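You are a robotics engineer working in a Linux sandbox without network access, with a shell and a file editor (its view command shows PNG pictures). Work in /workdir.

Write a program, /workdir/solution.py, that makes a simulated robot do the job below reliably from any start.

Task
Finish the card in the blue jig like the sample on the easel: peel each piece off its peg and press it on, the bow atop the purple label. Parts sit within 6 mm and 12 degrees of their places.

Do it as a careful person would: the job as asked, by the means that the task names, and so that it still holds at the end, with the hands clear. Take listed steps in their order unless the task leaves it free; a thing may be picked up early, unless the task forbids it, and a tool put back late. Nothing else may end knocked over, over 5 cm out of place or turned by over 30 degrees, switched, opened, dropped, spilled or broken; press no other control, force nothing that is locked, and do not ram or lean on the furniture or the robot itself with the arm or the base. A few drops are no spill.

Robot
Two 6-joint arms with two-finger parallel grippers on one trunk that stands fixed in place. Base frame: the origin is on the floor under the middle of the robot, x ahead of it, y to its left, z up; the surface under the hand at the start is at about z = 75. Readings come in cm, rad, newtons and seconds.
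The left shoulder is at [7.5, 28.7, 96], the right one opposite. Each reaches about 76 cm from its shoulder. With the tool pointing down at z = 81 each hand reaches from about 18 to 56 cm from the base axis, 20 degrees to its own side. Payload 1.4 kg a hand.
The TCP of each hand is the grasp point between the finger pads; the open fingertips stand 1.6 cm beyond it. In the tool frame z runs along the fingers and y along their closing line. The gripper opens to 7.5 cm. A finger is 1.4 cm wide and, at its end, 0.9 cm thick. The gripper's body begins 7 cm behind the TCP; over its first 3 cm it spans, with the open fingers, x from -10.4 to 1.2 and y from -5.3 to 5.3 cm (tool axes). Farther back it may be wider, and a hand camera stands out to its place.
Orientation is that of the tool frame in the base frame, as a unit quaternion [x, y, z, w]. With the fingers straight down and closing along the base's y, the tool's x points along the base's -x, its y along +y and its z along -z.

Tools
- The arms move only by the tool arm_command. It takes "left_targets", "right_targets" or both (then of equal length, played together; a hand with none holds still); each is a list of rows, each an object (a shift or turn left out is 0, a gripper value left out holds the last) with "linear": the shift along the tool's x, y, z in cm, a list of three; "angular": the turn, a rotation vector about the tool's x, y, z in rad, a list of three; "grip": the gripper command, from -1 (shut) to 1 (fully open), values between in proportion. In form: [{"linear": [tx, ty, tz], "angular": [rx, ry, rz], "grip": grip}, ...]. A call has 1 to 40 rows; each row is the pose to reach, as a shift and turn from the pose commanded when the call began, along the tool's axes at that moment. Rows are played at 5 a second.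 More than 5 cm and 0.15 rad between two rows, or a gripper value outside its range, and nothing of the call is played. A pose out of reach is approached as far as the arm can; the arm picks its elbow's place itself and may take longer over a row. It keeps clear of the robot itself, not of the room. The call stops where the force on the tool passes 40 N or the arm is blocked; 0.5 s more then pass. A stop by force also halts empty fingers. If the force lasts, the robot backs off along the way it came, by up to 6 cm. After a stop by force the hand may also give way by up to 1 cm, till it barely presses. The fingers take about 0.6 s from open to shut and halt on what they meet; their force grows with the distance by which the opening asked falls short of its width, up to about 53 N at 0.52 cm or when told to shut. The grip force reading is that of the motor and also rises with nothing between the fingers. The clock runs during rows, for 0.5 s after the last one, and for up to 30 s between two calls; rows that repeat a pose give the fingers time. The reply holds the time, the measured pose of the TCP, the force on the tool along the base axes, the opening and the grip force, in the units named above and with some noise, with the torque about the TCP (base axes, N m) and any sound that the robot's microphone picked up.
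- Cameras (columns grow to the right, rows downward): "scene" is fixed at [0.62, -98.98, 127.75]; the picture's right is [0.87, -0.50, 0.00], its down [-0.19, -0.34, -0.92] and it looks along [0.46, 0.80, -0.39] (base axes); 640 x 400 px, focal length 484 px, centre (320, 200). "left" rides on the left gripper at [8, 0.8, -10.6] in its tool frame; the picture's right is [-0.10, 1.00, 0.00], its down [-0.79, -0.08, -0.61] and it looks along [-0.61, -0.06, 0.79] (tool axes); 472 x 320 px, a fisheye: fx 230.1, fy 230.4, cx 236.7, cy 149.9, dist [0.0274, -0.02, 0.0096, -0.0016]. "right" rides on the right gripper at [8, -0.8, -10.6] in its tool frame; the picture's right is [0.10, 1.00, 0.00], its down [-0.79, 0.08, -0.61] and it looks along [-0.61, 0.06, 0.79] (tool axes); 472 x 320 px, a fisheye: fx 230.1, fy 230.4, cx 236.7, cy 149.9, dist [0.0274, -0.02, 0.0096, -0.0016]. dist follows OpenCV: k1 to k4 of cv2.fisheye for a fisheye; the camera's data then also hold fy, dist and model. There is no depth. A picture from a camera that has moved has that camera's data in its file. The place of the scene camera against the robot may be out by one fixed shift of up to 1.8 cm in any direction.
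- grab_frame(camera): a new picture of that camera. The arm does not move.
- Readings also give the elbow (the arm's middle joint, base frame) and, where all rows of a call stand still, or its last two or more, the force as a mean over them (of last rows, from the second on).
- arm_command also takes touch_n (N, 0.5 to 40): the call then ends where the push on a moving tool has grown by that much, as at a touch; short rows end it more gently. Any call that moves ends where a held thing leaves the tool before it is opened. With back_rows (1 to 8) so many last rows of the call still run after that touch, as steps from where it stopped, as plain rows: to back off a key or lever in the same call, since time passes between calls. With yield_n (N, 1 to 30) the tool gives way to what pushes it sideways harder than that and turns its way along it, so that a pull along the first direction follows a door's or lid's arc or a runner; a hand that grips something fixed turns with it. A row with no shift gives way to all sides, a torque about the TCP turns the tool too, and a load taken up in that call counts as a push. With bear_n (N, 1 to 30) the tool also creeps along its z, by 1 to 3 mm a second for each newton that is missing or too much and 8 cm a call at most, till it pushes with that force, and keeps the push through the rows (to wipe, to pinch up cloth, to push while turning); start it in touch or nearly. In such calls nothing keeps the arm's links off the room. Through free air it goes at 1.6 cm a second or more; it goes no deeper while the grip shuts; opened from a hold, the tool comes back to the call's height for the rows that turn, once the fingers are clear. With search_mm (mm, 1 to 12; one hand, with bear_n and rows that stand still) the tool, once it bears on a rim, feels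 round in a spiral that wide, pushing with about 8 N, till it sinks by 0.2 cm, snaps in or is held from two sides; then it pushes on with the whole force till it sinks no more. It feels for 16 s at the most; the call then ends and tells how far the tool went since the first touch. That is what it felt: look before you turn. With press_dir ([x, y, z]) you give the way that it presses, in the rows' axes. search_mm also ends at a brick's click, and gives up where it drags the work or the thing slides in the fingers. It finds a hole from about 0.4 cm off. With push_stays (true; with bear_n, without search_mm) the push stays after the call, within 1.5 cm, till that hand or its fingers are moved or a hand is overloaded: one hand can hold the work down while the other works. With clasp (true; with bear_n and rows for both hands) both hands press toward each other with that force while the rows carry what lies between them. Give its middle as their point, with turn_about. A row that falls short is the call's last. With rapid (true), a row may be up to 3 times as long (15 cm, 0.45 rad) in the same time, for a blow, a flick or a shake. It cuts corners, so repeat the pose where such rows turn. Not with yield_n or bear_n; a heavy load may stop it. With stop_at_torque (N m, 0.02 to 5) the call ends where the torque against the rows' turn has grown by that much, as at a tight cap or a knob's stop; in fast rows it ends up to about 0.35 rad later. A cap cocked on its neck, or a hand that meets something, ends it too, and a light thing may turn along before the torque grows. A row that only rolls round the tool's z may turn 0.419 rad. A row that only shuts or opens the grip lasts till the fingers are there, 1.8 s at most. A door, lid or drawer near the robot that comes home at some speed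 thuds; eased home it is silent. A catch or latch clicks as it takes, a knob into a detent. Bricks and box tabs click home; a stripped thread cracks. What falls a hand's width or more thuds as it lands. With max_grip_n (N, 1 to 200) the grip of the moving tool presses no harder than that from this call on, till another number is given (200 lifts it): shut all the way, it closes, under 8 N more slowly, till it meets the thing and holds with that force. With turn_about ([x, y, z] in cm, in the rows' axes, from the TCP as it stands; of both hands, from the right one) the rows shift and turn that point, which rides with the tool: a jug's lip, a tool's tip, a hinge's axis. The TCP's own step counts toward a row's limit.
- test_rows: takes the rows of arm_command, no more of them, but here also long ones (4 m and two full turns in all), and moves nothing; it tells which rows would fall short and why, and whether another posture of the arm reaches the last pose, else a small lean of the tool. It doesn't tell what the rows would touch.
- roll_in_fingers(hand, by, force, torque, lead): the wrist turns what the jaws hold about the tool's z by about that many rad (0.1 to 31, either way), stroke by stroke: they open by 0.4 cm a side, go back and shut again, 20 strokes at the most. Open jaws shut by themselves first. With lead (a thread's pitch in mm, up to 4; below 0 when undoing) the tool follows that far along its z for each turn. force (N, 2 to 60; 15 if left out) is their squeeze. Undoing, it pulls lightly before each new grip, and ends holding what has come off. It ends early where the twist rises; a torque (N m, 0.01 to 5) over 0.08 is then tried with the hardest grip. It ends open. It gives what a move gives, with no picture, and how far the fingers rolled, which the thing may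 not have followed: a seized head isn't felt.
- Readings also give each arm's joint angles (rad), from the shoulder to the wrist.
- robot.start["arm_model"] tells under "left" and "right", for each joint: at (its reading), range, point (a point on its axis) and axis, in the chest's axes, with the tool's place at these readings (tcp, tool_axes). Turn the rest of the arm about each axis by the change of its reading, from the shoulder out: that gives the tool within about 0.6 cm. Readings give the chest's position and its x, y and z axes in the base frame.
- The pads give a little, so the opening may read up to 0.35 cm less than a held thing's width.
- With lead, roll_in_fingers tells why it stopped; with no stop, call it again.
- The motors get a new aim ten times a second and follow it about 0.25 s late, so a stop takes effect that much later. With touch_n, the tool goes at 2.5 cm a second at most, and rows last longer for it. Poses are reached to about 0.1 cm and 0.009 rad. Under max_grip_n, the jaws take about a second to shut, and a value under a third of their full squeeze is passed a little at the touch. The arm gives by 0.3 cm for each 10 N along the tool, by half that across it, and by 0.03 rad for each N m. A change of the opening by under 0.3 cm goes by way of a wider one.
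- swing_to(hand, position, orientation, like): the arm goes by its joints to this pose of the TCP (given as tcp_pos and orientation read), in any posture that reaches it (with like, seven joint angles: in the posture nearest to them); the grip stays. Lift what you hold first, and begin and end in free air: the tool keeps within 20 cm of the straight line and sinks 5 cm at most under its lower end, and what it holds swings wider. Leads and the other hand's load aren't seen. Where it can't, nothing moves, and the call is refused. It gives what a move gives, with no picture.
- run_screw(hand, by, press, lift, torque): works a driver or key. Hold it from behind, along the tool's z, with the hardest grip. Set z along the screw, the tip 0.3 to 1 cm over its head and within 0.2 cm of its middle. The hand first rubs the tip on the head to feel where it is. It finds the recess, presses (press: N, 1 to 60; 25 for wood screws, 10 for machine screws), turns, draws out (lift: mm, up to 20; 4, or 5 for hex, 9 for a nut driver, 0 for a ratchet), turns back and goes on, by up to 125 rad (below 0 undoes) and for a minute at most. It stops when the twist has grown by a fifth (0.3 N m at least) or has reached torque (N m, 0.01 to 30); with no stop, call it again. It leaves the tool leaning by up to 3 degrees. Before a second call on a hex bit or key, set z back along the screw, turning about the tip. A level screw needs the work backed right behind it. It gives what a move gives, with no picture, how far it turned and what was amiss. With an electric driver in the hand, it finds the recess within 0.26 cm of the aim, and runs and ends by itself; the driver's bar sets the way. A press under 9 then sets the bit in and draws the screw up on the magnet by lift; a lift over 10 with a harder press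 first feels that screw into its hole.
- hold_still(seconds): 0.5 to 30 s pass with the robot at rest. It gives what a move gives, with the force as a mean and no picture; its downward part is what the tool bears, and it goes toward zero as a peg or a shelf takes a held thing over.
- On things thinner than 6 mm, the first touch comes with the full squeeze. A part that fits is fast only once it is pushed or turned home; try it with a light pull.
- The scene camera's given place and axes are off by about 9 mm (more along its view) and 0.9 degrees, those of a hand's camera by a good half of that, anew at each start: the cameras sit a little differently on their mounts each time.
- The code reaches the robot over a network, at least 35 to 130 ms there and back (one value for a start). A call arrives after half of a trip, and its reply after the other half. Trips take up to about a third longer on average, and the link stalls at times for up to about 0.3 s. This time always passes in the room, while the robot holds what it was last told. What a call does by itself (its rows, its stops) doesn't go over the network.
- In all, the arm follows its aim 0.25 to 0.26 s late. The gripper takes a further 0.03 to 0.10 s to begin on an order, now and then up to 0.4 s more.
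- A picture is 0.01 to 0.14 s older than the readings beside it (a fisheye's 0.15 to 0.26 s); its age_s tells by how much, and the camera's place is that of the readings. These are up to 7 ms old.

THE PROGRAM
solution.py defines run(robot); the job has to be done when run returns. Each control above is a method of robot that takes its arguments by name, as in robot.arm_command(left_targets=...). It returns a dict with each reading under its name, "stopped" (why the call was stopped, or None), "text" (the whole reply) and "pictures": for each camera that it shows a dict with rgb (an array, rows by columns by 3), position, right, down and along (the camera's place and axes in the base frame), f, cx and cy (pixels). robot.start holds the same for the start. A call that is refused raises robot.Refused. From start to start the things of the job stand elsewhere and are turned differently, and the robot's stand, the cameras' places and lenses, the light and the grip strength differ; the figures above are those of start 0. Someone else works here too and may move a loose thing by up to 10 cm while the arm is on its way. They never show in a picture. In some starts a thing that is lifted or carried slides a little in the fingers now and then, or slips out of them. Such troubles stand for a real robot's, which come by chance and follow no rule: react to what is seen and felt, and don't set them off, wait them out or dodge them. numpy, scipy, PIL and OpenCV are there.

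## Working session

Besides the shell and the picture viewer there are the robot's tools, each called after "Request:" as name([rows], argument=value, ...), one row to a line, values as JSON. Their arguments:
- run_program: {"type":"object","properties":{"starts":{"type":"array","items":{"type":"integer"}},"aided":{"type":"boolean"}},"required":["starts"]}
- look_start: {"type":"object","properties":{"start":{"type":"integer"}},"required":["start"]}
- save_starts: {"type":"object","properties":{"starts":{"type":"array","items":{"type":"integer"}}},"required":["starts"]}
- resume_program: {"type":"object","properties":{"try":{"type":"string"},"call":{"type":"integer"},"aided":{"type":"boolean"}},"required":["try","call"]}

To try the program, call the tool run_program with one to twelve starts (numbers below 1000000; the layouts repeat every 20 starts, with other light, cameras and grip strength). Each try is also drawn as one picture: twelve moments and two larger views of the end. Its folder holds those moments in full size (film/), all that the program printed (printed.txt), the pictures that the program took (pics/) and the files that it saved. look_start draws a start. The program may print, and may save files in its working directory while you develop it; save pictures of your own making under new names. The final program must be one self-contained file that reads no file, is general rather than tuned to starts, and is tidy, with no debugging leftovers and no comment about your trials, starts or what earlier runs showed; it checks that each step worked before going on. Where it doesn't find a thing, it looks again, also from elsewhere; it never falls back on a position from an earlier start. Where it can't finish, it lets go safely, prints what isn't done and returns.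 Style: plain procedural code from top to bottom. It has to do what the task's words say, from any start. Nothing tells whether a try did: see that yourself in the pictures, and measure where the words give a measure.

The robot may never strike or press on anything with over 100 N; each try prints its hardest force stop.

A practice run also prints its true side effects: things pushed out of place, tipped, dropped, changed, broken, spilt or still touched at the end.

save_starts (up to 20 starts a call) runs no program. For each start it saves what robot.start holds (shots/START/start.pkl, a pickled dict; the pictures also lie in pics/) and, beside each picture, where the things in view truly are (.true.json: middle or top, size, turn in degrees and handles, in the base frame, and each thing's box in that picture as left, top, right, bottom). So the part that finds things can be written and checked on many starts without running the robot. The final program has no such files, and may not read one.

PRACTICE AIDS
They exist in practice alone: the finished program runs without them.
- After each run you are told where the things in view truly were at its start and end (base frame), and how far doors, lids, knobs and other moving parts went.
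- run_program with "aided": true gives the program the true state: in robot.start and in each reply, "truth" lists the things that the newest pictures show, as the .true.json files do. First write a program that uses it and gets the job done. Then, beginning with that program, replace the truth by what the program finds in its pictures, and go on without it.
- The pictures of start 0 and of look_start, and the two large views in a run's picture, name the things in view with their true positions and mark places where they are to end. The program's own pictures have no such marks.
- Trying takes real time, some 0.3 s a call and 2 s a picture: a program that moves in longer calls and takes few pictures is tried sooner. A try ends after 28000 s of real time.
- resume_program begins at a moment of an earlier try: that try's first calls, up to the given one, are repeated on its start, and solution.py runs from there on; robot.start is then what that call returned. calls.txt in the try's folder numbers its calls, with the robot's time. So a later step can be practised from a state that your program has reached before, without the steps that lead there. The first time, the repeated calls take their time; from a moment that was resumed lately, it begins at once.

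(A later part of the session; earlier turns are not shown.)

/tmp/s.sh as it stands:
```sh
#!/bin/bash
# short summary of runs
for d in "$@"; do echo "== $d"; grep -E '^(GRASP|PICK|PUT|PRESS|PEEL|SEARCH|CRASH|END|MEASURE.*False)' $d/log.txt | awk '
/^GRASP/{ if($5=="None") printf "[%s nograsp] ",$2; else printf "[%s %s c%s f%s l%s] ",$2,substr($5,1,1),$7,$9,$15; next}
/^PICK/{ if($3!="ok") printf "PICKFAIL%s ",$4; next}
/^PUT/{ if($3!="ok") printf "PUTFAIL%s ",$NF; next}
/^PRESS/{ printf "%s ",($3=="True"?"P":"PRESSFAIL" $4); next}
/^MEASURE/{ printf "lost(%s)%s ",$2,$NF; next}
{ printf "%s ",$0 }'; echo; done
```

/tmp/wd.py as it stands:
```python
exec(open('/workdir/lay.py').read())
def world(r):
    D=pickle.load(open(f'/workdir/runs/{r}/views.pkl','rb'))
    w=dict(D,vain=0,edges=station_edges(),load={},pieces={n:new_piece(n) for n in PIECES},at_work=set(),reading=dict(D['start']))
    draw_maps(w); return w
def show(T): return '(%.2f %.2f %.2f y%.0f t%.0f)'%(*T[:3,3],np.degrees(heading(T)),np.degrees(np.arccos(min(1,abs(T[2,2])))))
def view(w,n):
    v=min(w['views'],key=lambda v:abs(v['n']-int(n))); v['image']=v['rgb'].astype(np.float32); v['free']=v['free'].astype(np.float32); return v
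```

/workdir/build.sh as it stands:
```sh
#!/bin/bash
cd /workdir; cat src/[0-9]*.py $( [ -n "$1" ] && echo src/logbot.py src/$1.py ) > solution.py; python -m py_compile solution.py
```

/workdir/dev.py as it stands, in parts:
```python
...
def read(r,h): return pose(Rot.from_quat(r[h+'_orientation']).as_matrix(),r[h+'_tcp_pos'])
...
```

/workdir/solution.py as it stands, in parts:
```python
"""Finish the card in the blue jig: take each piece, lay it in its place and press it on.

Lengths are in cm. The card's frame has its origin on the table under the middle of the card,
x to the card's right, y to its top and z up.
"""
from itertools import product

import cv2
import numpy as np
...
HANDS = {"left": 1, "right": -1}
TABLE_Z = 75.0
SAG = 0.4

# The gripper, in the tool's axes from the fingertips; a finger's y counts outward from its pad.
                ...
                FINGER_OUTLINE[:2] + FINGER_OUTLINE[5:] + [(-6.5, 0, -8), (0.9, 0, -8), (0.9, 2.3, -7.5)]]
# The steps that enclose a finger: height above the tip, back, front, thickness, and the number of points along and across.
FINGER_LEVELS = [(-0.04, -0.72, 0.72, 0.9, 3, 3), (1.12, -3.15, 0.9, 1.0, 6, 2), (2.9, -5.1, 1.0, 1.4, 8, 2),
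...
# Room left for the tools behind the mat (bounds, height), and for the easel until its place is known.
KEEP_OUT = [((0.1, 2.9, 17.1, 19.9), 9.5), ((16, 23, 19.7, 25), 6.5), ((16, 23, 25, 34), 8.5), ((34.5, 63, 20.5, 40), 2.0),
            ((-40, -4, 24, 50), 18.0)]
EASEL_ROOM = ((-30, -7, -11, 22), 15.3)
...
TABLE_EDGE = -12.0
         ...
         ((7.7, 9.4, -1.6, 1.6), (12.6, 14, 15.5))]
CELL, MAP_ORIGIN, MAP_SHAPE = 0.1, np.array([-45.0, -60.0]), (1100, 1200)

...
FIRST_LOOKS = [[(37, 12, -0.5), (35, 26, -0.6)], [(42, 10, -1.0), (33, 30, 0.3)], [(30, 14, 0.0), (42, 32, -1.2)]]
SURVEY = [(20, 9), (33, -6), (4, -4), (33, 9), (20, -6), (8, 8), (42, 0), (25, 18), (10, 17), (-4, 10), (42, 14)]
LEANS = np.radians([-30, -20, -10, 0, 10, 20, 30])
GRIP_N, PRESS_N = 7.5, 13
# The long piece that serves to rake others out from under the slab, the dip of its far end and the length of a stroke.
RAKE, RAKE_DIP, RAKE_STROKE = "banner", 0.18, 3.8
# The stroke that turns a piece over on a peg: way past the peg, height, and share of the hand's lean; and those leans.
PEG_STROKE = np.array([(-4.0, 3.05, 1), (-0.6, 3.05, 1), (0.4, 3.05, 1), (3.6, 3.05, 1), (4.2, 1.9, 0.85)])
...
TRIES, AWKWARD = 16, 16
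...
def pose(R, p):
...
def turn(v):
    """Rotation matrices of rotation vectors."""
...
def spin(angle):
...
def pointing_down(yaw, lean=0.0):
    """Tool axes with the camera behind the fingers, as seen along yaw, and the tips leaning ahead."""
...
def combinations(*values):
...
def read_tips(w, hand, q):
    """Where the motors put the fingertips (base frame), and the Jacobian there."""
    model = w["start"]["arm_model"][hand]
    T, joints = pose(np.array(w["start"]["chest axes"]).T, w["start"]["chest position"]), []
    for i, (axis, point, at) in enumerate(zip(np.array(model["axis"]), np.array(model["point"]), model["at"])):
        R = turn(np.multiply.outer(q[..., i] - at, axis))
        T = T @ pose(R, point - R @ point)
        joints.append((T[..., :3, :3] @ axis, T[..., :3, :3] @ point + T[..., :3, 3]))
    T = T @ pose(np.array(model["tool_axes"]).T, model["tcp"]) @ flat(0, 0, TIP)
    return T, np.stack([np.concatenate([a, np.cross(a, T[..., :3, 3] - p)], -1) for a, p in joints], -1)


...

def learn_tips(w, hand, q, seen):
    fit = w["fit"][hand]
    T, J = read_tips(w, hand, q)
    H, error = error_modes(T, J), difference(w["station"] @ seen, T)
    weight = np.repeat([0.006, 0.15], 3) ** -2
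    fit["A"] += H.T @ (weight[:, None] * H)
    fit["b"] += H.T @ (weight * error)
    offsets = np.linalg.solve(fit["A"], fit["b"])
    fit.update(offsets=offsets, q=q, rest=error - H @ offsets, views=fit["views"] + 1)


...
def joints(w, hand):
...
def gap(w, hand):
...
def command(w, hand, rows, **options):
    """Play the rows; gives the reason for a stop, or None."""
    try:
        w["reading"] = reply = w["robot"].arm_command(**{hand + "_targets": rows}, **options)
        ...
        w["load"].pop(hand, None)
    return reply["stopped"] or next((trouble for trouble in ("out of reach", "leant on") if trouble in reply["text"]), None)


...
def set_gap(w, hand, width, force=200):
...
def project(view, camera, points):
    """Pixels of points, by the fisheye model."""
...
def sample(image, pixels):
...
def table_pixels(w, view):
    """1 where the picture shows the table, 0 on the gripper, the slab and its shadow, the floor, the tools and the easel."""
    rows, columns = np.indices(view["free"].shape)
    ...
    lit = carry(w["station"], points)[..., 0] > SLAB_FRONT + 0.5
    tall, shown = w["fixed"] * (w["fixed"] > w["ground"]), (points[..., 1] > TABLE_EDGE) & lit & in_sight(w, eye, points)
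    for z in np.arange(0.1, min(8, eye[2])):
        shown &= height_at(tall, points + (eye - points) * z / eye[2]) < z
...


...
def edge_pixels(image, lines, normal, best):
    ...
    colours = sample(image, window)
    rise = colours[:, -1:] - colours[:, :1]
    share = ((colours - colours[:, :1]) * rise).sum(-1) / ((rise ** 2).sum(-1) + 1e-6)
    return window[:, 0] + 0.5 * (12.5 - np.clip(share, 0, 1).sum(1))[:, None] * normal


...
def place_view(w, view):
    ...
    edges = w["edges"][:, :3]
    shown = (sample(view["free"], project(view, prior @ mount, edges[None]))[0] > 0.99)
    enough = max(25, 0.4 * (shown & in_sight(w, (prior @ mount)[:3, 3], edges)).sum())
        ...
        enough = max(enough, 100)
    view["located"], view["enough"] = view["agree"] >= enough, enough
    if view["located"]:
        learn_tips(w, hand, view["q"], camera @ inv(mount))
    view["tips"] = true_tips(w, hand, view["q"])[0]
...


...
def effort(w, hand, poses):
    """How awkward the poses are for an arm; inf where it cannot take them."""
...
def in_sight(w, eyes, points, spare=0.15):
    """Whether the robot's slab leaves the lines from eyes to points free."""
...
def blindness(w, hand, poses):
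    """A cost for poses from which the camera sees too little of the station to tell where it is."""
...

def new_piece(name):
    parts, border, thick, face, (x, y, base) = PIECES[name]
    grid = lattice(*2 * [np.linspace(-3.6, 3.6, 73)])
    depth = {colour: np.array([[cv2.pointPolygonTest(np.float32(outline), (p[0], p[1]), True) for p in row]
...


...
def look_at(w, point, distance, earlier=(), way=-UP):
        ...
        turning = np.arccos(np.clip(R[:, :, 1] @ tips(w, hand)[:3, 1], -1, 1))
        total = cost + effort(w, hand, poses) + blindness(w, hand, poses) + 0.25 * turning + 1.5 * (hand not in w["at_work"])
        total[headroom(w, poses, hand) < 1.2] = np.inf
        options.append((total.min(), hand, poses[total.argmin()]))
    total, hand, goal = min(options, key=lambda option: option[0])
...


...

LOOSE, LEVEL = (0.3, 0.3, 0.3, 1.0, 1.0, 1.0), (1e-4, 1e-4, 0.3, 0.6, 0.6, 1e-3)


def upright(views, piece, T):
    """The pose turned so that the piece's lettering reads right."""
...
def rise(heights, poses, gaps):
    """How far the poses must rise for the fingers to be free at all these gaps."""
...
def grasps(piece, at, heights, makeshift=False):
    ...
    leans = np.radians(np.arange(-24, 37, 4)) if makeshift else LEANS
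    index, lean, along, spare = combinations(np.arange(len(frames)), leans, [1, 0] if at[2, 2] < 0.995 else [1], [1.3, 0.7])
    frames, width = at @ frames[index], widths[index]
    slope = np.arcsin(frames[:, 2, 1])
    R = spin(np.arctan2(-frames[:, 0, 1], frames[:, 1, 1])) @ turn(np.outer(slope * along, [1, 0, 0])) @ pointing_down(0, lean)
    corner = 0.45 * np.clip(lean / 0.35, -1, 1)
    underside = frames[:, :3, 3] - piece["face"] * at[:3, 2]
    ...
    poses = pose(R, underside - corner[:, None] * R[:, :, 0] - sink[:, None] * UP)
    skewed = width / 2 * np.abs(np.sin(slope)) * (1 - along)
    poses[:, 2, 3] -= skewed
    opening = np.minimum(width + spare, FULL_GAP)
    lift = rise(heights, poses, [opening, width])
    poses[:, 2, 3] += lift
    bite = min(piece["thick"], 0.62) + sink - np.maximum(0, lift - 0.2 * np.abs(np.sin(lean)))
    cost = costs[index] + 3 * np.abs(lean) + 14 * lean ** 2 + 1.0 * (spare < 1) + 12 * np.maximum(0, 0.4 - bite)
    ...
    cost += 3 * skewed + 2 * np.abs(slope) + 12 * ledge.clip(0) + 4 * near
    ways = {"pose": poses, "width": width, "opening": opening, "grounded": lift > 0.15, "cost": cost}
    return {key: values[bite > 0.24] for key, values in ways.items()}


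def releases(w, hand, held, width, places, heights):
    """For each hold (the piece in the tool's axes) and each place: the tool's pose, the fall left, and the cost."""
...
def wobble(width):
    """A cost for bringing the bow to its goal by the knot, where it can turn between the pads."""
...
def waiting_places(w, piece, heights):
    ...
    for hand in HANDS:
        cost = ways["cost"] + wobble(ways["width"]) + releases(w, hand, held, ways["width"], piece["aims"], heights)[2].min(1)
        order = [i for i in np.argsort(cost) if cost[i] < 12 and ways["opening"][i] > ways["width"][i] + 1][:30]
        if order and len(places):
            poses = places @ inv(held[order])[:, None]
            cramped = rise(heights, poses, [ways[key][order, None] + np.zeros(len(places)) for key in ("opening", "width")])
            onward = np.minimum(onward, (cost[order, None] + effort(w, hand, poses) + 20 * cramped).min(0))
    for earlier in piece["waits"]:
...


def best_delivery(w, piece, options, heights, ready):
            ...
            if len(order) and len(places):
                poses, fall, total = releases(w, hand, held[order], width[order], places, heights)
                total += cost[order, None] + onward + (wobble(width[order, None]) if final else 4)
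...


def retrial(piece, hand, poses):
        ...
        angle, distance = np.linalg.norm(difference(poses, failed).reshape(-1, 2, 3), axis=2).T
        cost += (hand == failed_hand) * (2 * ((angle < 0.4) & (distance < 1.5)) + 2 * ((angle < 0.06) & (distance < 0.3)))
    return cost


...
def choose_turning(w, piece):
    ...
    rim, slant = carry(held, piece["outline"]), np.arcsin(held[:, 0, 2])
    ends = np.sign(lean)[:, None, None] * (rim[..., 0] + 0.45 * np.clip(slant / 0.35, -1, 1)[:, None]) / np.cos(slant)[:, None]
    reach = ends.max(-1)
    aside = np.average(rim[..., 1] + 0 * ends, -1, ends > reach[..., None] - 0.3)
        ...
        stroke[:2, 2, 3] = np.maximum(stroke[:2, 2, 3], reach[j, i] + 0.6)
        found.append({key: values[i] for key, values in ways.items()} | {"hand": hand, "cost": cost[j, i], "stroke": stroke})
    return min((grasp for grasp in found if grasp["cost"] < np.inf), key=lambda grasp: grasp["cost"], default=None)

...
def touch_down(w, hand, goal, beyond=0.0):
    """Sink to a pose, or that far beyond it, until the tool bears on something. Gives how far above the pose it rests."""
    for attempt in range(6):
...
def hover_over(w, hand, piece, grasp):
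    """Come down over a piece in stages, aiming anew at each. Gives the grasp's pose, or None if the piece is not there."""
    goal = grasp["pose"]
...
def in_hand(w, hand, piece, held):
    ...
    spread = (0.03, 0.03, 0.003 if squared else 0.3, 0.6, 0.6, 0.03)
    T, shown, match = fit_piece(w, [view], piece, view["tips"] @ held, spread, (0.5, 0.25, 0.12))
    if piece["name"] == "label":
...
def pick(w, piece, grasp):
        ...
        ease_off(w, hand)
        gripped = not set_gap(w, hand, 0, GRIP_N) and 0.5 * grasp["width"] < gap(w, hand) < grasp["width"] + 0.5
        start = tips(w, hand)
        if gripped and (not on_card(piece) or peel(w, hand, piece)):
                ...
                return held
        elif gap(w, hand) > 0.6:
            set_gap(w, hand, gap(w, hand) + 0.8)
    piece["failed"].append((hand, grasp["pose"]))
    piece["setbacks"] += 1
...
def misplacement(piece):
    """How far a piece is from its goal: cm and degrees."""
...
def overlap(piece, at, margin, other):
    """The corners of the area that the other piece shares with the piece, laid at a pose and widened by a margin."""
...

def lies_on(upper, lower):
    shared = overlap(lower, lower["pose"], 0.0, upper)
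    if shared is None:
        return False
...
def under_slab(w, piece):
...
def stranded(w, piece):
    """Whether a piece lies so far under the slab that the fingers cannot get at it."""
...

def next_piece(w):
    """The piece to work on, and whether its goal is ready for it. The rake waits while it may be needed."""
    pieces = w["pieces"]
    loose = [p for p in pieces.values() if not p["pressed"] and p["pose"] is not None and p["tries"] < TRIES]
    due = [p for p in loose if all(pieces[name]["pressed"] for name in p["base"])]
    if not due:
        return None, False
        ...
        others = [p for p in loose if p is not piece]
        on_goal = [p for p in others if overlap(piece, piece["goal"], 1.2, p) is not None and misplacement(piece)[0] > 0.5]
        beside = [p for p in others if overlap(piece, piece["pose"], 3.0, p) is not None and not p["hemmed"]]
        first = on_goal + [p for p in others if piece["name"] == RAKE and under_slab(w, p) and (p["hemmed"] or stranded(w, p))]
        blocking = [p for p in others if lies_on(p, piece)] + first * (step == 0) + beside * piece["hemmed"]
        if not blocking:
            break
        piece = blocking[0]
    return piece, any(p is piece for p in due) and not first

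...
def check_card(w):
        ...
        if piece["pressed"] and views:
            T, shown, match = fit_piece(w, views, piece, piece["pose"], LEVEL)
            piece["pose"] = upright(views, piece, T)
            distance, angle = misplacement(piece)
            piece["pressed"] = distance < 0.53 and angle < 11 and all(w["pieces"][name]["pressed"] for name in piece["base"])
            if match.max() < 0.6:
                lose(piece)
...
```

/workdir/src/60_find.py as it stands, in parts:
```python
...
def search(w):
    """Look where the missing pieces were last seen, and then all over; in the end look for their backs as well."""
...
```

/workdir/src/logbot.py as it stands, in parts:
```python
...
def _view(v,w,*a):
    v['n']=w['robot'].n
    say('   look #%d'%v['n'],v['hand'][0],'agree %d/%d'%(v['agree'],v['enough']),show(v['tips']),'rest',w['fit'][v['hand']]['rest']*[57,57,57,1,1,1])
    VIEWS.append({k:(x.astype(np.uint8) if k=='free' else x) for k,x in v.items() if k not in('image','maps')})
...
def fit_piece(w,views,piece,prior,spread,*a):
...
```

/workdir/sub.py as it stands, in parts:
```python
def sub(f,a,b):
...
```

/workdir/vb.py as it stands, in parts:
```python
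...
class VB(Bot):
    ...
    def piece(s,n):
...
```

```bash
cd /workdir; cat > /tmp/gr.py <<'E'
import re,glob,collections,numpy as np
R=collections.defaultdict(list)
for f in sorted(glob.glob('runs/0[3-6]*/log.txt')):
    L=open(f).read().split('\n'); cur=None
    for i,l in enumerate(L):
        m=re.match(r'GRASP (\w+) ready (\w+) (\w+) cost (\S+) final \d fall \S+ w (\S+)/(\S+)',l)
        if m: cur=[m[1],float(m[5]),None,None]
        m=re.search(r'#(\d+).*max_g=7.5.*gap (\S+) (\S+)',l)
        if m and cur: cur[2]=float(m[2]); cur[3]=m[1]
        m=re.match(r'PICK (\w+) (\w+)',l)
        if m and cur and cur[2] is not None:
            nxt=next((x for x in L[i+1:] if x.startswith(('PUT','MEASURE','PEEL'))),'')
            held=next((x for x in L[i-1::-1] if x.startswith(('  held','GRASP'))),'')
            g2=re.search(r'gap (\S+)',held)
            meas=next((x for x in L[i+1:] if x.startswith(('MEASURE '+cur[0]))),'')
            R[cur[0]].append((cur[2]-cur[1],cur[1],cur[2],g2 and float(g2[1]),m[2],nxt[:18],f[5:-8],cur[3],meas[meas.find('true'):][:50])); cur=None
for n,v in R.items():
    d=np.array([x[0] for x in v]); print(n,len(v),np.percentile(d,[5,25,50,75,95]).round(2))
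    for x in sorted(v):
        if x[0]<-0.55 or (x[3] and x[3]<x[2]-0.3): print('   %.2f'%x[0],*x[1:])
E
python /tmp/gr.py | cut -c1-170
```

```text
bat 101 [-1.3  -0.11 -0.07 -0.03  0.  ]
   -4.80 4.8 0.0 None FAILED MEASURE bat try 5  041_start39 806 true(5.8 -4.9 1.2 y-3 t0) miss 0.89 2 #814
   -4.70 4.7 0.0 None FAILED MEASURE bat try 2  050_start117 44 true(12.0 20.2 0.2 y129 t0)  #52
   -4.69 4.7 0.01 None FAILED MEASURE bat try 2  037_start11 47 true(17.1 13.2 0.2 y59 t0)  #55
   -4.68 4.7 0.02 None FAILED MEASURE bat try 2  050_start17 44 true(10.6 19.6 0.2 y123 t0)  #52
   -4.51 4.6 0.09 None FAILED MEASURE bat try 4  039_start37 700 true(3.1 -0.3 1.0 y-28 t0) miss 1.92 29 #708
   -1.30 4.6 3.3 None FAILED MEASURE bat try 5  039_start37 725 true(2.2 -0.5 1.0 y-25 t0) miss 1.37 26 #734
moon 92 [-0.18 -0.15 -0.12 -0.09 -0.07]
   -2.87 5.9 3.03 1.08 ok PUT moon FAILED No 061_start116 341 true(2.7 0.8 1.3 y-65 t174)  #354
banner 142 [-1.73 -0.09 -0.06 -0.05 -0.02]
   -5.10 5.1 0.0 None FAILED MEASURE banner try 035_start7 99 true(8.4 -8.4 0.2 y-112 t0) miss 7.23 113 #113
   -5.10 5.1 0.0 None FAILED MEASURE banner try 054_start107 95 true(9.1 -5.0 0.2 y-101 t0) miss 7.09 102 #103
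   -5.00 5.0 0.0 None FAILED MEASURE banner try 038_start31 669 true(1.4 -8.5 1.1 y-71 t4)  #677
   -5.00 5.0 0.0 None FAILED MEASURE banner try 039_start37 107 true(38.9 4.7 0.2 y-4 t0)  #115
   -4.98 5.0 0.02 None FAILED MEASURE banner try 038_start19 139 true(7.7 17.8 0.2 y-28 t0)  #147
   -4.97 5.0 0.03 None FAILED MEASURE banner try 037_start18 154 true(37.4 9.7 0.2 y92 t0)  #162
   -3.08 5.0 1.92 None FAILED MEASURE label try  038_start31 696 
   -1.73 5.2 3.47 None FAILED MEASURE banner try 038_start31 538 true(2.7 -4.6 1.2 y4 t0) miss 1.98 3 #547
   -1.64 3.2 1.56 None FAILED MEASURE banner try 039_start37 572 true(2.1 -3.7 1.0 y-67 t0) miss 1.15 69 #581
   -1.59 1.6 0.01 None FAILED MEASURE banner try 038_start31 576 true(2.7 -4.6 1.2 y4 t0) miss 1.97 4 #584
pumpkin 103 [-0.18 -0.1   0.    0.03  0.05]
   -5.80 5.8 0.0 None FAILED MEASURE pumpkin tr 050_start17 519 true(12.2 12.9 0.2 y-74 t0) miss 21.84 74 #528
   -5.69 5.7 0.01 None FAILED MEASURE pumpkin tr 033_start17 223 true(21.6 -0.6 0.8 y-87 t0)  #231
   -0.28 5.1 4.82 1.37 FAILED MEASURE pumpkin tr 061_start197 238 true(11.0 -1.9 0.8 y-77 t0) miss 13.66 77 #249
   -0.09 5.8 5.71 3.18 FAILED PEEL turned pumpki 058_start6 245 true(11.7 3.9 1.2 y50 t180) miss 15.92 130 #297
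label 108 [-0.15 -0.12 -0.1  -0.09 -0.07]
   -3.60 3.6 0.0 None FAILED MEASURE bat try 4  050_start79 214 true(34.3 -9.3 0.2 y-28 t0) miss 35.74 28 #242
   -3.60 3.6 0.0 None FAILED MEASURE label try  038_start19 303 true(34.2 -9.3 0.2 y-28 t0) miss 35.76 28 #311
   -3.60 3.6 0.0 None FAILED MEASURE label try  050_start99 192 true(34.3 -9.3 0.2 y-28 t0) miss 35.74 26 #200
   0.20 3.6 3.8 3.45 ok PUT label ok (0.36 038_start17 273 true(0.6 2.8 1.4 y-2 t0) miss 0.09 2 #294
bow 191 [-1.34 -0.14 -0.09 -0.07  0.05]
   -3.40 3.4 0.0 None FAILED MEASURE bow try 0  057_start4 464 true(22.9 3.4 1.0 y-140 t0) miss 22.54 128 #472
   -3.40 3.4 0.0 None FAILED MEASURE bow try 7  034_start1 524 true(22.9 0.7 1.0 y-153 t180)  #532
   -3.39 3.4 0.01 None FAILED MEASURE bow try 11 039_start37 521 true(16.6 -11.3 0.4 y-164 t0)  #529
   -1.85 2.6 0.75 None FAILED MEASURE bow try 4  034_start5 452 true(31.8 3.7 1.0 y-153 t0) miss 31.27 153 #461
   -1.70 2.5 0.8 None FAILED PEEL turned bow tr 056_start2 87 true(19.5 3.7 1.0 y-133 t0) miss 18.98 135 #96
   -1.66 2.6 0.94 None FAILED MEASURE bow try 6  034_start5 494 true(31.6 4.2 1.0 y-122 t0) miss 31.09 122 #503
   -1.60 3.6 2.0 2.0 ok PUT bow ok (17.91  034_start1 488 true(18.7 3.0 1.0 y-121 t0) miss 18.08 122 #508
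   -1.60 3.4 1.8 None FAILED MEASURE bow try 3  034_start1 417 true(34.2 -6.8 0.4 y-145 t0) miss 35.22 146 #426
   -1.58 3.4 1.82 0.02 FAILED MEASURE bow try 0  057_start4 49 true(27.8 1.3 1.0 y152 t0)  #60
   -1.40 2.2 0.8 None FAILED MEASURE bow try 2  034_start5 413 true(32.1 3.2 1.0 y176 t0) miss 31.55 176 #422
   -1.27 3.4 2.13 2.13 ok PEEL turned bow tr 056_start6 46 true(27.1 4.6 1.0 y104 t180) miss 26.55 76 #72
   -1.25 2.0 0.75 None FAILED MEASURE bow try 3  034_start5 432 true(32.1 3.5 1.0 y-179 t0) miss 31.51 178 #441
   -1.20 1.2 0.0 None FAILED MEASURE bow try 0  049_start17 201 true(18.7 -10.4 0.4 y-93 t0) miss 23.14 95 #210
   -1.20 1.2 0.0 None FAILED MEASURE bow try 6  039_start37 404 true(16.8 -10.4 0.4 y-139 t0) miss 21.60 141 #412
   -1.20 1.2 0.0 None FAILED MEASURE bow try 7  039_start37 424 true(16.6 -11.3 0.4 y-164 t0)  #432
   -1.20 2.0 0.8 None FAILED MEASURE bow try 3  033_start19 569 true(0.1 3.4 2.0 y1 t0) miss 0.68 11 #578
   -1.19 2.4 1.21 1.2 ok PUT bow ok (0.64 3 033_start19 591 true(0.5 3.9 2.0 y0 t0) miss 0.33 8 #611
   -1.18 3.4 2.22 2.22 ok PUT bow ok (21.02  057_start6 408 true(21.2 -2.3 1.0 y-151 t180) miss 21.47 28 #432
   -1.17 2.0 0.83 None FAILED MEASURE bow try 5  034_start5 474 true(31.7 3.9 1.0 y-148 t0) miss 31.11 150 #483
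   -1.12 3.4 2.28 2.27 ok PUT bow ok (15.07  057_start6 304 true(15.7 3.7 1.0 y-126 t180) miss 15.07 56 #325
   -0.38 3.5 3.12 0.59 FAILED MEASURE bow try 4  034_start1 437 true(34.2 -6.8 0.4 y-145 t0) miss 35.17 149 #454
   -0.18 3.4 3.22 0.93 FAILED MEASURE bow try 0  057_start6 279 true(15.3 3.0 1.0 y-139 t180) miss 14.68 41 #290
   -0.16 3.5 3.34 0.41 FAILED PEEL turned bow tr 056_start6 130 
   -0.09 3.4 3.31 0.14 FAILED MEASURE bow try 0  057_start6 107 true(28.2 3.5 1.0 y110 t180)  #118
   -0.08 3.4 3.32 0.96 FAILED MEASURE bow try 0  057_start6 144 true(28.2 3.6 1.0 y109 t180) miss 27.60 72 #156
```

```bash
cd /workdir; cat sub.py; cat > /tmp/p.py <<'E'
from sub import sub
H,G,A,C,M,P,S,F,L,T=['src/%s.py'%n for n in '00_head 10_geometry 20_arm 30_camera 40_map 45_pieces 50_survey 60_find 70_plan 80_act'.split()]
sub(H,'''"""Finish the card in the blue jig: take each piece, lay it in its place and press it on.

Lengths are in cm. The card's frame has its origin on the table under the middle of the card,
x to the card's right, y to its top and z up.
"""''','''"""Finish the card in the blue jig: take each piece, lay it in its place and press it on.

The hand cameras find the station, the pieces and, from the station's edges, where the fingertips
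really are. Each piece is measured, carried to its place, measured again and only then pressed on.

Lengths are in cm. The card's frame has its origin on the table under the middle of the card,
x to the card's right, y to its top and z up. All that is known of the world is kept in the dict w.
"""''')
sub(H,'''TABLE_Z = 75.0
SAG = 0.4
''','''# The table's height, and how far the fingertips hang below the place that the motors read.
TABLE_Z, SAG = 75.0, 0.4
''')
sub(H,'''# The steps that enclose a finger: height above the tip, back, front, thickness, and the number of points along and across.''',
'''# The steps that enclose a finger: height above the tip, back, front, thickness, and points along and across.''')
sub(H,'''KEEP_OUT = [((0.1, 2.9, 17.1, 19.9), 9.5), ((16, 23, 19.7, 25), 6.5), ((16, 23, 25, 34), 8.5), ((34.5, 63, 20.5, 40), 2.0),
            ((-40, -4, 24, 50), 18.0)]''','''KEEP_OUT = [((0.1, 2.9, 17.1, 19.9), 9.5), ((16, 23, 19.7, 25), 6.5), ((16, 23, 25, 34), 8.5),
            ((34.5, 63, 20.5, 40), 2.0), ((-40, -4, 24, 50), 18.0)]''')
sub(H,'''CELL, MAP_ORIGIN''','''# The height maps of the table.
CELL, MAP_ORIGIN''')
sub(H,'''SURVEY = [''','''# The points that are looked at in turn when a piece is missing.
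SURVEY = [''')
sub(H,'''GRIP_N, PRESS_N = 7.5, 13
''','''GRIP_N, PRESS_N = 7.5, 13
# How far a fit may turn (rad) and shift a piece: freely, or only along the surface that it lies on.
LOOSE, LEVEL = (0.3, 0.3, 0.3, 1.0, 1.0, 1.0), (1e-4, 1e-4, 0.3, 0.6, 0.6, 1e-3)
''')
sub(F,'''LOOSE, LEVEL = (0.3, 0.3, 0.3, 1.0, 1.0, 1.0), (1e-4, 1e-4, 0.3, 0.6, 0.6, 1e-3)


''','')
sub(A,'''    T, joints = pose(np.array''','''    T, hinges = pose(np.array''')
sub(A,'''        joints.append(''','''        hinges.append(''')
sub(A,'''for a, p in joints], -1)''','''for a, p in hinges], -1)''')
sub(A,'''def learn_tips(w, hand, q, seen):
''','''def learn_tips(w, hand, q, seen):
    """Take in that the fingertips were seen at a pose while the motors read these joint angles."""
''')
sub(A,'''    return reply["stopped"] or next((trouble for trouble in ("out of reach", "leant on") if trouble in reply["text"]), None)''',
'''    troubles = [trouble for trouble in ("out of reach", "leant on") if trouble in reply["text"]]
    return reply["stopped"] or ", ".join(troubles) or None''')
sub(C,'''    """1 where the picture shows the table, 0 on the gripper, the slab and its shadow, the floor, the tools and the easel."""''',
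'''    """1 where the picture shows the table, 0 on the gripper, the slab and its shadow, the floor, tools and easel."""''')
sub(C,'''    tall, shown = w["fixed"] * (w["fixed"] > w["ground"]), (points[..., 1] > TABLE_EDGE) & lit & in_sight(w, eye, points)
''','''    shown = (points[..., 1] > TABLE_EDGE) & lit & in_sight(w, eye, points)
    tall = w["fixed"] * (w["fixed"] > w["ground"])
''')
sub(C,'''    rise = colours[:, -1:] - colours[:, :1]
    share = ((colours - colours[:, :1]) * rise).sum(-1) / ((rise ** 2).sum(-1) + 1e-6)''','''    change = colours[:, -1:] - colours[:, :1]
    share = ((colours - colours[:, :1]) * change).sum(-1) / ((change ** 2).sum(-1) + 1e-6)''')
sub(C,'''    shown = (sample(view["free"], project(view, prior @ mount, edges[None]))[0] > 0.99)''','''    shown = sample(view["free"], project(view, prior @ mount, edges[None]))[0] > 0.99''')
sub(C,'''    view["located"], view["enough"] = view["agree"] >= enough, enough
    if view["located"]:
''','''    if view["agree"] >= enough:
''')
sub(P,'''def new_piece(name):
''','''def new_piece(name):
    """A piece's shape and goal, and what is known of it and has been tried with it."""
''')
sub(S,'''        total = cost + effort(w, hand, poses) + blindness(w, hand, poses) + 0.25 * turning + 1.5 * (hand not in w["at_work"])
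''','''        total = cost + effort(w, hand, poses) + blindness(w, hand, poses) + 0.25 * turning
        total += 1.5 * (hand not in w["at_work"])
''')
sub(L,'''    index, lean, along, spare = combinations(np.arange(len(frames)), leans, [1, 0] if at[2, 2] < 0.995 else [1], [1.3, 0.7])
''','''    rolls = [1, 0] if at[2, 2] < 0.995 else [1]
    index, lean, roll, spare = combinations(np.arange(len(frames)), leans, rolls, [1.3, 0.7])
''')
sub(L,'''    slope = np.arcsin(frames[:, 2, 1])
    R = spin(np.arctan2(-frames[:, 0, 1], frames[:, 1, 1])) @ turn(np.outer(slope * along, [1, 0, 0])) @ pointing_down(0, lean)
''','''    slope, yaw = np.arcsin(frames[:, 2, 1]), np.arctan2(-frames[:, 0, 1], frames[:, 1, 1])
    R = spin(yaw) @ turn(np.outer(slope * roll, [1, 0, 0])) @ pointing_down(0, lean)
''')
sub(L,'''(1 - along)''','''(1 - roll)''')
sub(L,'''    lift = rise(heights, poses, [opening, width])
    poses[:, 2, 3] += lift
    bite = min(piece["thick"], 0.62) + sink - np.maximum(0, lift - 0.2 * np.abs(np.sin(lean)))''','''    higher = rise(heights, poses, [opening, width])
    poses[:, 2, 3] += higher
    bite = min(piece["thick"], 0.62) + sink - np.maximum(0, higher - 0.2 * np.abs(np.sin(lean)))''')
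sub(L,'''"grounded": lift > 0.15''','''"grounded": higher > 0.15''')
sub(L,'''        cost = ways["cost"] + wobble(ways["width"]) + releases(w, hand, held, ways["width"], piece["aims"], heights)[2].min(1)
''','''        laying = releases(w, hand, held, ways["width"], piece["aims"], heights)[2].min(1)
        cost = ways["cost"] + wobble(ways["width"]) + laying
''')
sub(L,'''            cramped = rise(heights, poses, [ways[key][order, None] + np.zeros(len(places)) for key in ("opening", "width")])
''','''            gaps = [ways[key][order, None] + np.zeros(len(places)) for key in ("opening", "width")]
            cramped = rise(heights, poses, gaps)
''')
sub(L,'''                poses, fall, total = releases(w, hand, held[order], width[order], places, heights)''','''                _, fall, total = releases(w, hand, held[order], width[order], places, heights)''')
sub(L,'''        cost += (hand == failed_hand) * (2 * ((angle < 0.4) & (distance < 1.5)) + 2 * ((angle < 0.06) & (distance < 0.3)))
''','''        if hand == failed_hand:
            cost += 2 * ((angle < 0.4) & (distance < 1.5)) + 2 * ((angle < 0.06) & (distance < 0.3))
''')
sub(L,'''    ends = np.sign(lean)[:, None, None] * (rim[..., 0] + 0.45 * np.clip(slant / 0.35, -1, 1)[:, None]) / np.cos(slant)[:, None]
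''','''    corner = 0.45 * np.clip(slant / 0.35, -1, 1)
    ends = np.sign(lean)[:, None, None] * (rim[..., 0] + corner[:, None]) / np.cos(slant)[:, None]
''')
sub(L,'''        found.append({key: values[i] for key, values in ways.items()} | {"hand": hand, "cost": cost[j, i], "stroke": stroke})
''','''        found.append(dict({key: values[i] for key, values in ways.items()}, hand=hand, cost=cost[j, i], stroke=stroke))
''')
sub(T,'''    """Sink to a pose, or that far beyond it, until the tool bears on something. Gives how far above the pose it rests."""''',
'''    """Sink to a pose, or that far beyond it, until the tool bears on something. Gives its height above the pose."""''')
sub(T,'''    """Come down over a piece in stages, aiming anew at each. Gives the grasp's pose, or None if the piece is not there."""''',
'''    """Come down over a piece in stages, aiming anew at each. Gives the grasp's pose, or None if the piece is gone."""''')
sub(T,'''    T, shown, match = fit_piece(w, [view], piece, view["tips"] @ held''','''    T, _, match = fit_piece(w, [view], piece, view["tips"] @ held''')
sub(T,'''        gripped = not set_gap(w, hand, 0, GRIP_N) and 0.5 * grasp["width"] < gap(w, hand) < grasp["width"] + 0.5
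''','''        least = grasp["width"] * (0.5 if piece["name"] == "bow" else 0.8)
        gripped = not set_gap(w, hand, 0, GRIP_N) and least < gap(w, hand) < grasp["width"] + 0.5
''')
sub(T,'''        elif gap(w, hand) > 0.6:
            set_gap(w, hand, gap(w, hand) + 0.8)
''','''        elif gap(w, hand) > 0.6:
            set_gap(w, hand, grasp["opening"])
''')
sub(T,'''def lies_on(upper, lower):
''','''def lies_on(upper, lower):
    """Whether one piece overlaps another and is the higher of the two there."""
''')
sub(T,'''        on_goal = [p for p in others if overlap(piece, piece["goal"], 1.2, p) is not None and misplacement(piece)[0] > 0.5]
        beside = [p for p in others if overlap(piece, piece["pose"], 3.0, p) is not None and not p["hemmed"]]
        first = on_goal + [p for p in others if piece["name"] == RAKE and under_slab(w, p) and (p["hemmed"] or stranded(w, p))]
''','''        beside = [p for p in others if overlap(piece, piece["pose"], 3.0, p) is not None and not p["hemmed"]]
        first = []
        if misplacement(piece)[0] > 0.5:
            first += [p for p in others if overlap(piece, piece["goal"], 1.2, p) is not None]
        if piece["name"] == RAKE:
            first += [p for p in others if under_slab(w, p) and (p["hemmed"] or stranded(w, p))]
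''')
sub(T,'''            T, shown, match = fit_piece(w, views, piece, piece["pose"], LEVEL)
            piece["pose"] = upright(views, piece, T)
            distance, angle = misplacement(piece)
            piece["pressed"] = distance < 0.53 and angle < 11 and all(w["pieces"][name]["pressed"] for name in piece["base"])
''','''            T, _, match = fit_piece(w, views, piece, piece["pose"], LEVEL)
            piece["pose"] = upright(views, piece, T)
            distance, angle = misplacement(piece)
            piece["pressed"] = distance < 0.53 and angle < 11 and has_base(w, piece)
''')
sub(T,'''    pieces = w["pieces"]
    loose = [p for p in pieces.values() if not p["pressed"] and p["pose"] is not None and p["tries"] < TRIES]
    due = [p for p in loose if all(pieces[name]["pressed"] for name in p["base"])]
''','''    loose = [p for p in w["pieces"].values() if not p["pressed"] and p["pose"] is not None and p["tries"] < TRIES]
    due = [p for p in loose if has_base(w, p)]
''')
sub(T,'''def next_piece(w):''','''def has_base(w, piece):
    """Whether the pieces that go under this one are pressed on."""
    return all(w["pieces"][name]["pressed"] for name in piece["base"])


def next_piece(w):''')
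sub('src/logbot.py',"""'agree %d/%d'%(v['agree'],v['enough'])""","""'agree %d'%v['agree']""")
import glob
for f in sorted(glob.glob('src/[0-9]*.py')):
    s=open(f).read().strip('\n')+'\n'
    open(f,'w').write(s if '00_' in f else '\n\n'+s)
E
PYTHONPATH=. python /tmp/p.py && ./build.sh && grep -n 'located' solution.py src/*.py /tmp/wd.py | head; awk 'length>120{print NR,length}' solution.py; grep -n -B3 -A3 '^# -----' solution.py | cut -c1-80 | head -90; wc -l solution.py
```

```text
def sub(f,a,b):
    s=open(f).read(); assert s.count(a)==1,(f,a,s.count(a)); open(f,'w').write(s.replace(a,b))
def cut(f,a,b,new):
    s=open(f).read(); assert s.count(a)==1,(f,a,s.count(a)); i=s.index(a); j=s.index(b,i+len(a)) if b else len(s); open(f,'w').write(s[:i]+new+s[j:])
86-TRIES, AWKWARD = 16, 16
87-
88-
89:# ---------------------------------------------------------------- geometry
90-
91-def pose(R, p):
92-    R, p = np.asarray(R, float), np.asarray(p, float)
--
170-    return np.sign(error) * np.sqrt(np.log1p((error / scale) ** 2))
171-
172-
173:# ---------------------------------------------------------------- the arms
174-# Poses are those of the fingertips in the card's frame unless a name says o
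175-
176-def read_tips(w, hand, q):
--
347-    return command(w, hand, [{"grip": float(np.clip(2 * width / FULL_GAP - 1
348-
349-
350:# ---------------------------------------------------------------- the hand 
351-
352-def project(view, camera, points):
353-    """Pixels of points, by the fisheye model."""
--
565-    return best
566-
567-
568:# ---------------------------------------------------------------- what is i
569-
570-def paint(heights, outline, level):
571-    """Raise the height map to a level within an outline."""
--
687-    return 3 * np.maximum(0, 1 - shown.sum(-1) / 30)
688-
689-
690:# ---------------------------------------------------------------- the piece
691-# A piece's frame lies in the middle of its upper side, with x to its right 
692-
693-def mirrored(half):
--
903-    return np.array([cv2.matchTemplate(patch, ink, cv2.TM_CCOEFF_NORMED).max
904-
905-
906:# ---------------------------------------------------------------- looking r
907-
908-def park(w, hand):
909-    travel(w, hand, inv(w["station"]) @ pose(pointing_down(0.0), [32, 38 * H
--
1021-            "at_work": set(HANDS), "searched": {}, "pieces": {name: new_pie
1022-
1023-
1024:# ---------------------------------------------------------------- finding 
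1025-
1026-def upright(views, piece, T):
1027-    """The pose turned so that the piece's lettering reads right."""
--
1146-    return found is not None
1147-
1148-
1149:# ---------------------------------------------------------------- planning
1150-
1151-def rise(heights, poses, gaps):
1152-    """How far the poses must rise for the fingers to be free at all these 
--
1311-    return min((grasp for grasp in found if grasp["cost"] < np.inf), key=la
1312-
1313-
1314:# ---------------------------------------------------------------- taking, 
1315-
1316-def lift(w, hand, height, step=0.6):
1317-    return glide(w, hand, above(w, hand, tips(w, hand), height), step)
1698 solution.py
```

```bash
cd /workdir; ./build.sh dev; nproc
```

```text
2
```

Request:
run_program(starts=[116,197], aided=true)

```text
start 116: the program ran to its end; ended at 1173 s after 631 calls; force stops 0; side effects: none; picture: runs/062_start116/film.png
truly, at the start (base frame, cm): moon sticker middle [60.3, -7.5, 75.2], turned 83.0 degrees; round label sticker middle [42.5, 4.8, 75.8], turned -137.0 degrees; pumpkin sticker middle [53.1, 11.3, 76.0], turned -9.0 degrees; bat sticker middle [38.3, -19.8, 75.2], turned -6.0 degrees; banner sticker middle [53.8, -16.1, 75.8], turned -167.0 degrees; ribbon bow middle [35.6, -6.7, 75.4], turned 70.0 degrees; bare black card middle [46.5, 16.0, 75.7], turned -90.0 degrees; sample easel middle [44.7, 35.7, 82.5], turned -105.0 degrees; glue stick cap middle [65.0, 14.5, 82.8], turned 90.0 degrees; glue stick middle [65.0, 14.5, 79.0], turned 90.0 degrees
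truly, at the end (base frame, cm): moon sticker middle [49.7, 15.9, 76.0], turned 174.0 degrees; round label sticker middle [49.3, 15.5, 76.4], turned -90.0 degrees; pumpkin sticker middle [43.2, 18.6, 76.0], turned -89.0 degrees; bat sticker middle [44.2, 14.0, 76.0], turned -92.0 degrees; banner sticker middle [41.7, 13.9, 76.0], turned -90.0 degrees; ribbon bow middle [50.3, 15.5, 77.0], turned -91.0 degrees; sample easel middle [44.7, 35.7, 82.5], turned -105.0 degrees; bare black card middle [46.5, 16.0, 75.7], turned -90.0 degrees; glue stick cap middle [65.0, 14.5, 82.8], turned 90.0 degrees
truly, parts that move: punch lever turns from 0 (shut) to 17 (open) degrees: -0 at the start, -0 to -0 on the way, -0 at the end; press crank turns from 0 (shut) to 1440 (open) degrees: 0 at the start, 0 to 0 on the way, 0 at the end; tablet power key slides from 0 (shut) to 2 (open) mm: -0 at the start, -0 to -0 on the way, -0 at the end; steel roller turns from -10 (shut) to 1100 (open) degrees: 0 at the start, 0 to 0 on the way, 0 at the end
All six pieces are pressed on in their places.

start 197: the program ran to its end; ended at 1072 s after 487 calls; force stops 0; side effects: none; picture: runs/062_start197/film.png
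truly, at the start (base frame, cm): moon sticker middle [38.8, -12.0, 75.2], turned 23.0 degrees; round label sticker middle [17.4, -16.8, 75.6], turned -122.0 degrees; pumpkin sticker middle [24.3, 2.5, 75.6], turned -121.0 degrees; bat sticker middle [38.0, -3.4, 75.2], turned 40.0 degrees; banner sticker middle [36.0, -24.4, 75.2], turned -93.0 degrees; ribbon bow middle [16.1, -5.8, 75.4], turned 131.0 degrees; bare black card middle [26.5, 11.0, 75.7], turned -90.0 degrees; glue stick cap middle [45.0, 9.5, 82.8], turned 90.0 degrees; glue stick middle [45.0, 9.5, 79.0], turned 90.0 degrees; sample easel middle [24.9, 25.9, 82.5], turned -86.0 degrees; punch lever middle [52.8, -8.5, 80.4], turned to -0.0 degrees (shut 0.0, open 17.0); tablet middle [56.5, -37.4, 75.8], turned 90.0 degrees; circle punch middle [53.0, -8.5, 77.3], turned 90.0 degrees; purple card strip middle [57.0, 0.5, 75.0], turned 93.0 degrees; burnisher middle [63.0, -22.1, 75.2], turned 90.0 degrees; pick-up tool middle [68.5, -20.6, 75.9], turned -13.0 degrees
truly, at the end (base frame, cm): moon sticker middle [29.8, 11.0, 76.0], turned -98.0 degrees; round label sticker middle [29.3, 10.5, 76.4], turned -90.0 degrees; pumpkin sticker middle [23.3, 13.7, 76.0], turned -90.0 degrees; bat sticker middle [24.5, 9.1, 76.0], turned -90.0 degrees; banner sticker middle [21.7, 8.9, 76.0], turned -90.0 degrees; ribbon bow middle [30.2, 10.5, 77.0], turned -89.0 degrees; sample easel middle [24.9, 25.9, 82.5], turned -86.0 degrees; tablet middle [56.5, -37.4, 75.8], turned 90.0 degrees; tablet power key middle [53.0, -23.7, 75.8], slid to -0.0 (shut 0.0, open 0.2); glue stick cap middle [45.0, 9.5, 82.8], turned 90.0 degrees; bare black card middle [26.5, 11.0, 75.7], turned -90.0 degrees; glue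 stick middle [45.0, 9.5, 79.0], turned 90.0 degrees; punch lever middle [52.8, -8.5, 80.4], turned to -0.0 degrees (shut 0.0, open 17.0); press crank middle [71.0, 30.9, 88.2], turned to 0.0 degrees (shut 0.0, open 1440.0); bare acrylic block middle [59.9, -57.1, 75.9], turned 130.0 degrees; circle punch middle [53.0, -8.5, 77.3], turned 90.0 degrees
truly, parts that move: punch lever turns from 0 (shut) to 17 (open) degrees: -0 at the start, -0 to -0 on the way, -0 at the end; steel roller turns from -10 (shut) to 1100 (open) degrees: 0 at the start, 0 to 0 on the way, 0 at the end; press crank turns from 0 (shut) to 1440 (open) degrees: 0 at the start, 0 to 0 on the way, 0 at the end; tablet power key slides from 0 (shut) to 2 (open) mm: -0 at the start, -0 to -0 on the way, -0 at the end
All six pieces are pressed on in their places.
```

```bash
cd /workdir; /tmp/s.sh runs/062_*; grep -E '^(MEASURE|CHECK|PUT|PRESS) bat' runs/062_start116/log.txt; python /tmp/st.py '0[56][0-9]'
```

```text
== runs/062_start116
SEARCH ['bat', 'banner', 'pumpkin', 'moon', 'label', 'bow'] [bat r c5.7 f0 l0] [bat l c0.8 f1 l0] P [banner r c6.8 f0 l0] [banner l c1.4 f1 l0] P [pumpkin l c2.8 f1 l0] PICKFAIL#226 [pumpkin l c5.5 f1 l0] PEEL True P [moon r c12.1 f0 l29] [moon l c1.5 f1 l0] P [label l c0.7 f1 l0] P [bow r c0.3 f1 l0] [bow r c0.1 f1 l0] [bow r c4.9 f0 l0] [bow l c0.8 f1 l0] P P P P END calls 631 t 1173.2 real 837 
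== runs/062_start197
SEARCH ['bat', 'banner', 'pumpkin', 'moon', 'label', 'bow'] [bat r c1.7 f1 l0] P [label r c9.8 f0 l-7] [bow nograsp] [bow nograsp] [banner r c6.0 f1 l-19] PEEL swept#114 [label r c10.0 f0 l-11] [bow r c11.4 f0 l-7] [bow r c11.4 f0 l-7] PICKFAIL#142 [label r c10.8 f0 l-11] [bow l c11.6 f0 l-15] [bow l c11.6 f0 l-15] [label r c11.0 f0 l-11] [banner r c1.0 f1 l0] [label r c11.0 f0 l-11] P [pumpkin l c7.2 f1 l-15] P [moon r c1.5 f1 l0] P [label l c10.1 f1 l-7] P [bow l c0.2 f1 l0] P P P P END calls 487 t 1072.1 real 813 
MEASURE bat try 1 True (35.77 -8.19 0.40 y84 t0) true(35.8 -8.2 0.2 y84 t0) miss 34.32 84 #32
PUT bat ok (18.01 -4.98 1.03 y60 t0) #57
MEASURE bat try 2 True (17.98 -5.00 1.00 y60 t0) true(18.0 -5.0 0.8 y60 t0) miss 16.24 60 #65
PUT bat ok (1.95 -1.94 1.28 y-0 t0) #90
MEASURE bat try 3 True (2.03 -2.21 1.20 y-2 t0) true(2.1 -2.2 1.0 y-2 t0) miss 0.32 2 #98
PRESS bat True #110
CHECK bat True (2.05 -2.24 1.20 y-2 t0) true(2.1 -2.3 1.0 y-2 t0)
PRESS bat True #602
CHECK bat True (2.03 -2.26 1.20 y-2 t0) true(2.0 -2.3 1.0 y-2 t0)
moon 26 miss top [0.16 0.18 0.2  0.2  0.21 0.25 0.25] [0. 0. 0. 0. 0. 0. 0.]
   measure err mean [-0.02 -0.01  0.  ] sd [0.05 0.04 0.  ] max [0.13 0.11 0.  ]
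   check err mean [-0.06 -0.05  0.  ] sd [0.05 0.05 0.  ] max [0.15 0.16 0.  ]
   moved after [0.1  0.1  0.14 0.14 0.14 0.14 0.14] [0. 0. 0. 0. 1. 1. 1.]
pumpkin 25 miss top [0.15 0.18 0.18 0.2  0.2  0.22 0.22] [1. 1. 2. 2. 2. 3. 3.]
   measure err mean [-0.04  0.01  0.  ] sd [0.03 0.04 0.28] max [0.12 0.09 1.  ]
   check err mean [-0.07 -0.01  0.12] sd [0.05 0.04 0.38] max [0.15 0.09 1.  ]
   moved after [0.1  0.1  0.1  0.14 0.14 0.14 0.14] [0. 0. 0. 0. 0. 0. 1.]
bat 23 miss top [0.17 0.18 0.23 0.31 0.32 0.39 0.42] [1. 2. 2. 2. 2. 3. 3.]
   measure err mean [-0.04  0.06  0.04] sd [0.03 0.03 0.2 ] max [0.12 0.1  1.  ]
   check err mean [-0.06  0.03 -0.07] sd [0.07 0.05 0.32] max [0.16 0.09 1.  ]
   moved after [0.1  0.1  0.1  0.1  0.14 0.14 0.14] [0. 0. 0. 0. 0. 0. 1.]
banner 24 miss top [0.18 0.19 0.19 0.2  0.2  0.26 0.27] [1. 1. 1. 1. 1. 1. 2.]
   measure err mean [-0.05  0.02 -0.17] sd [0.06 0.03 0.37] max [0.16 0.08 1.  ]
   check err mean [-0.12 -0.03 -0.13] sd [0.07 0.04 0.53] max [0.26 0.1  1.  ]
   moved after [0.1  0.1  0.14 0.14 0.14 0.14 0.14] [0. 0. 0. 0. 0. 0. 1.]
label 18 miss top [0.14 0.16 0.16 0.19 0.22 0.26 0.27] [2. 2. 2. 2. 2. 2. 2.]
   measure err mean [-0.03 -0.01  0.  ] sd [0.03 0.03 0.88] max [0.11 0.06 2.  ]
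   check err mean [-0.08 -0.05  0.34] sd [0.06 0.05 0.78] max [0.17 0.16 3.  ]
   moved after [0.1  0.1  0.1  0.1  0.14 0.14 0.14] [0. 0. 0. 0. 0. 0. 1.]
bow 22 miss top [0.14 0.14 0.21 0.22 0.28 0.33 0.49] [2. 3. 3. 4. 4. 4. 6.]
   measure err mean [ -0.06  -0.   -24.45] sd [ 0.05  0.06 61.68] max [  0.15   0.13 180.  ]
   check err mean [-0.05 -0.04 -5.12] sd [ 0.14  0.07 42.61] max [  0.81   0.17 180.  ]
   moved after [0.1  0.1  0.1  0.1  0.1  0.14 0.14] [0. 0. 0. 0. 0. 1. 1.]
```

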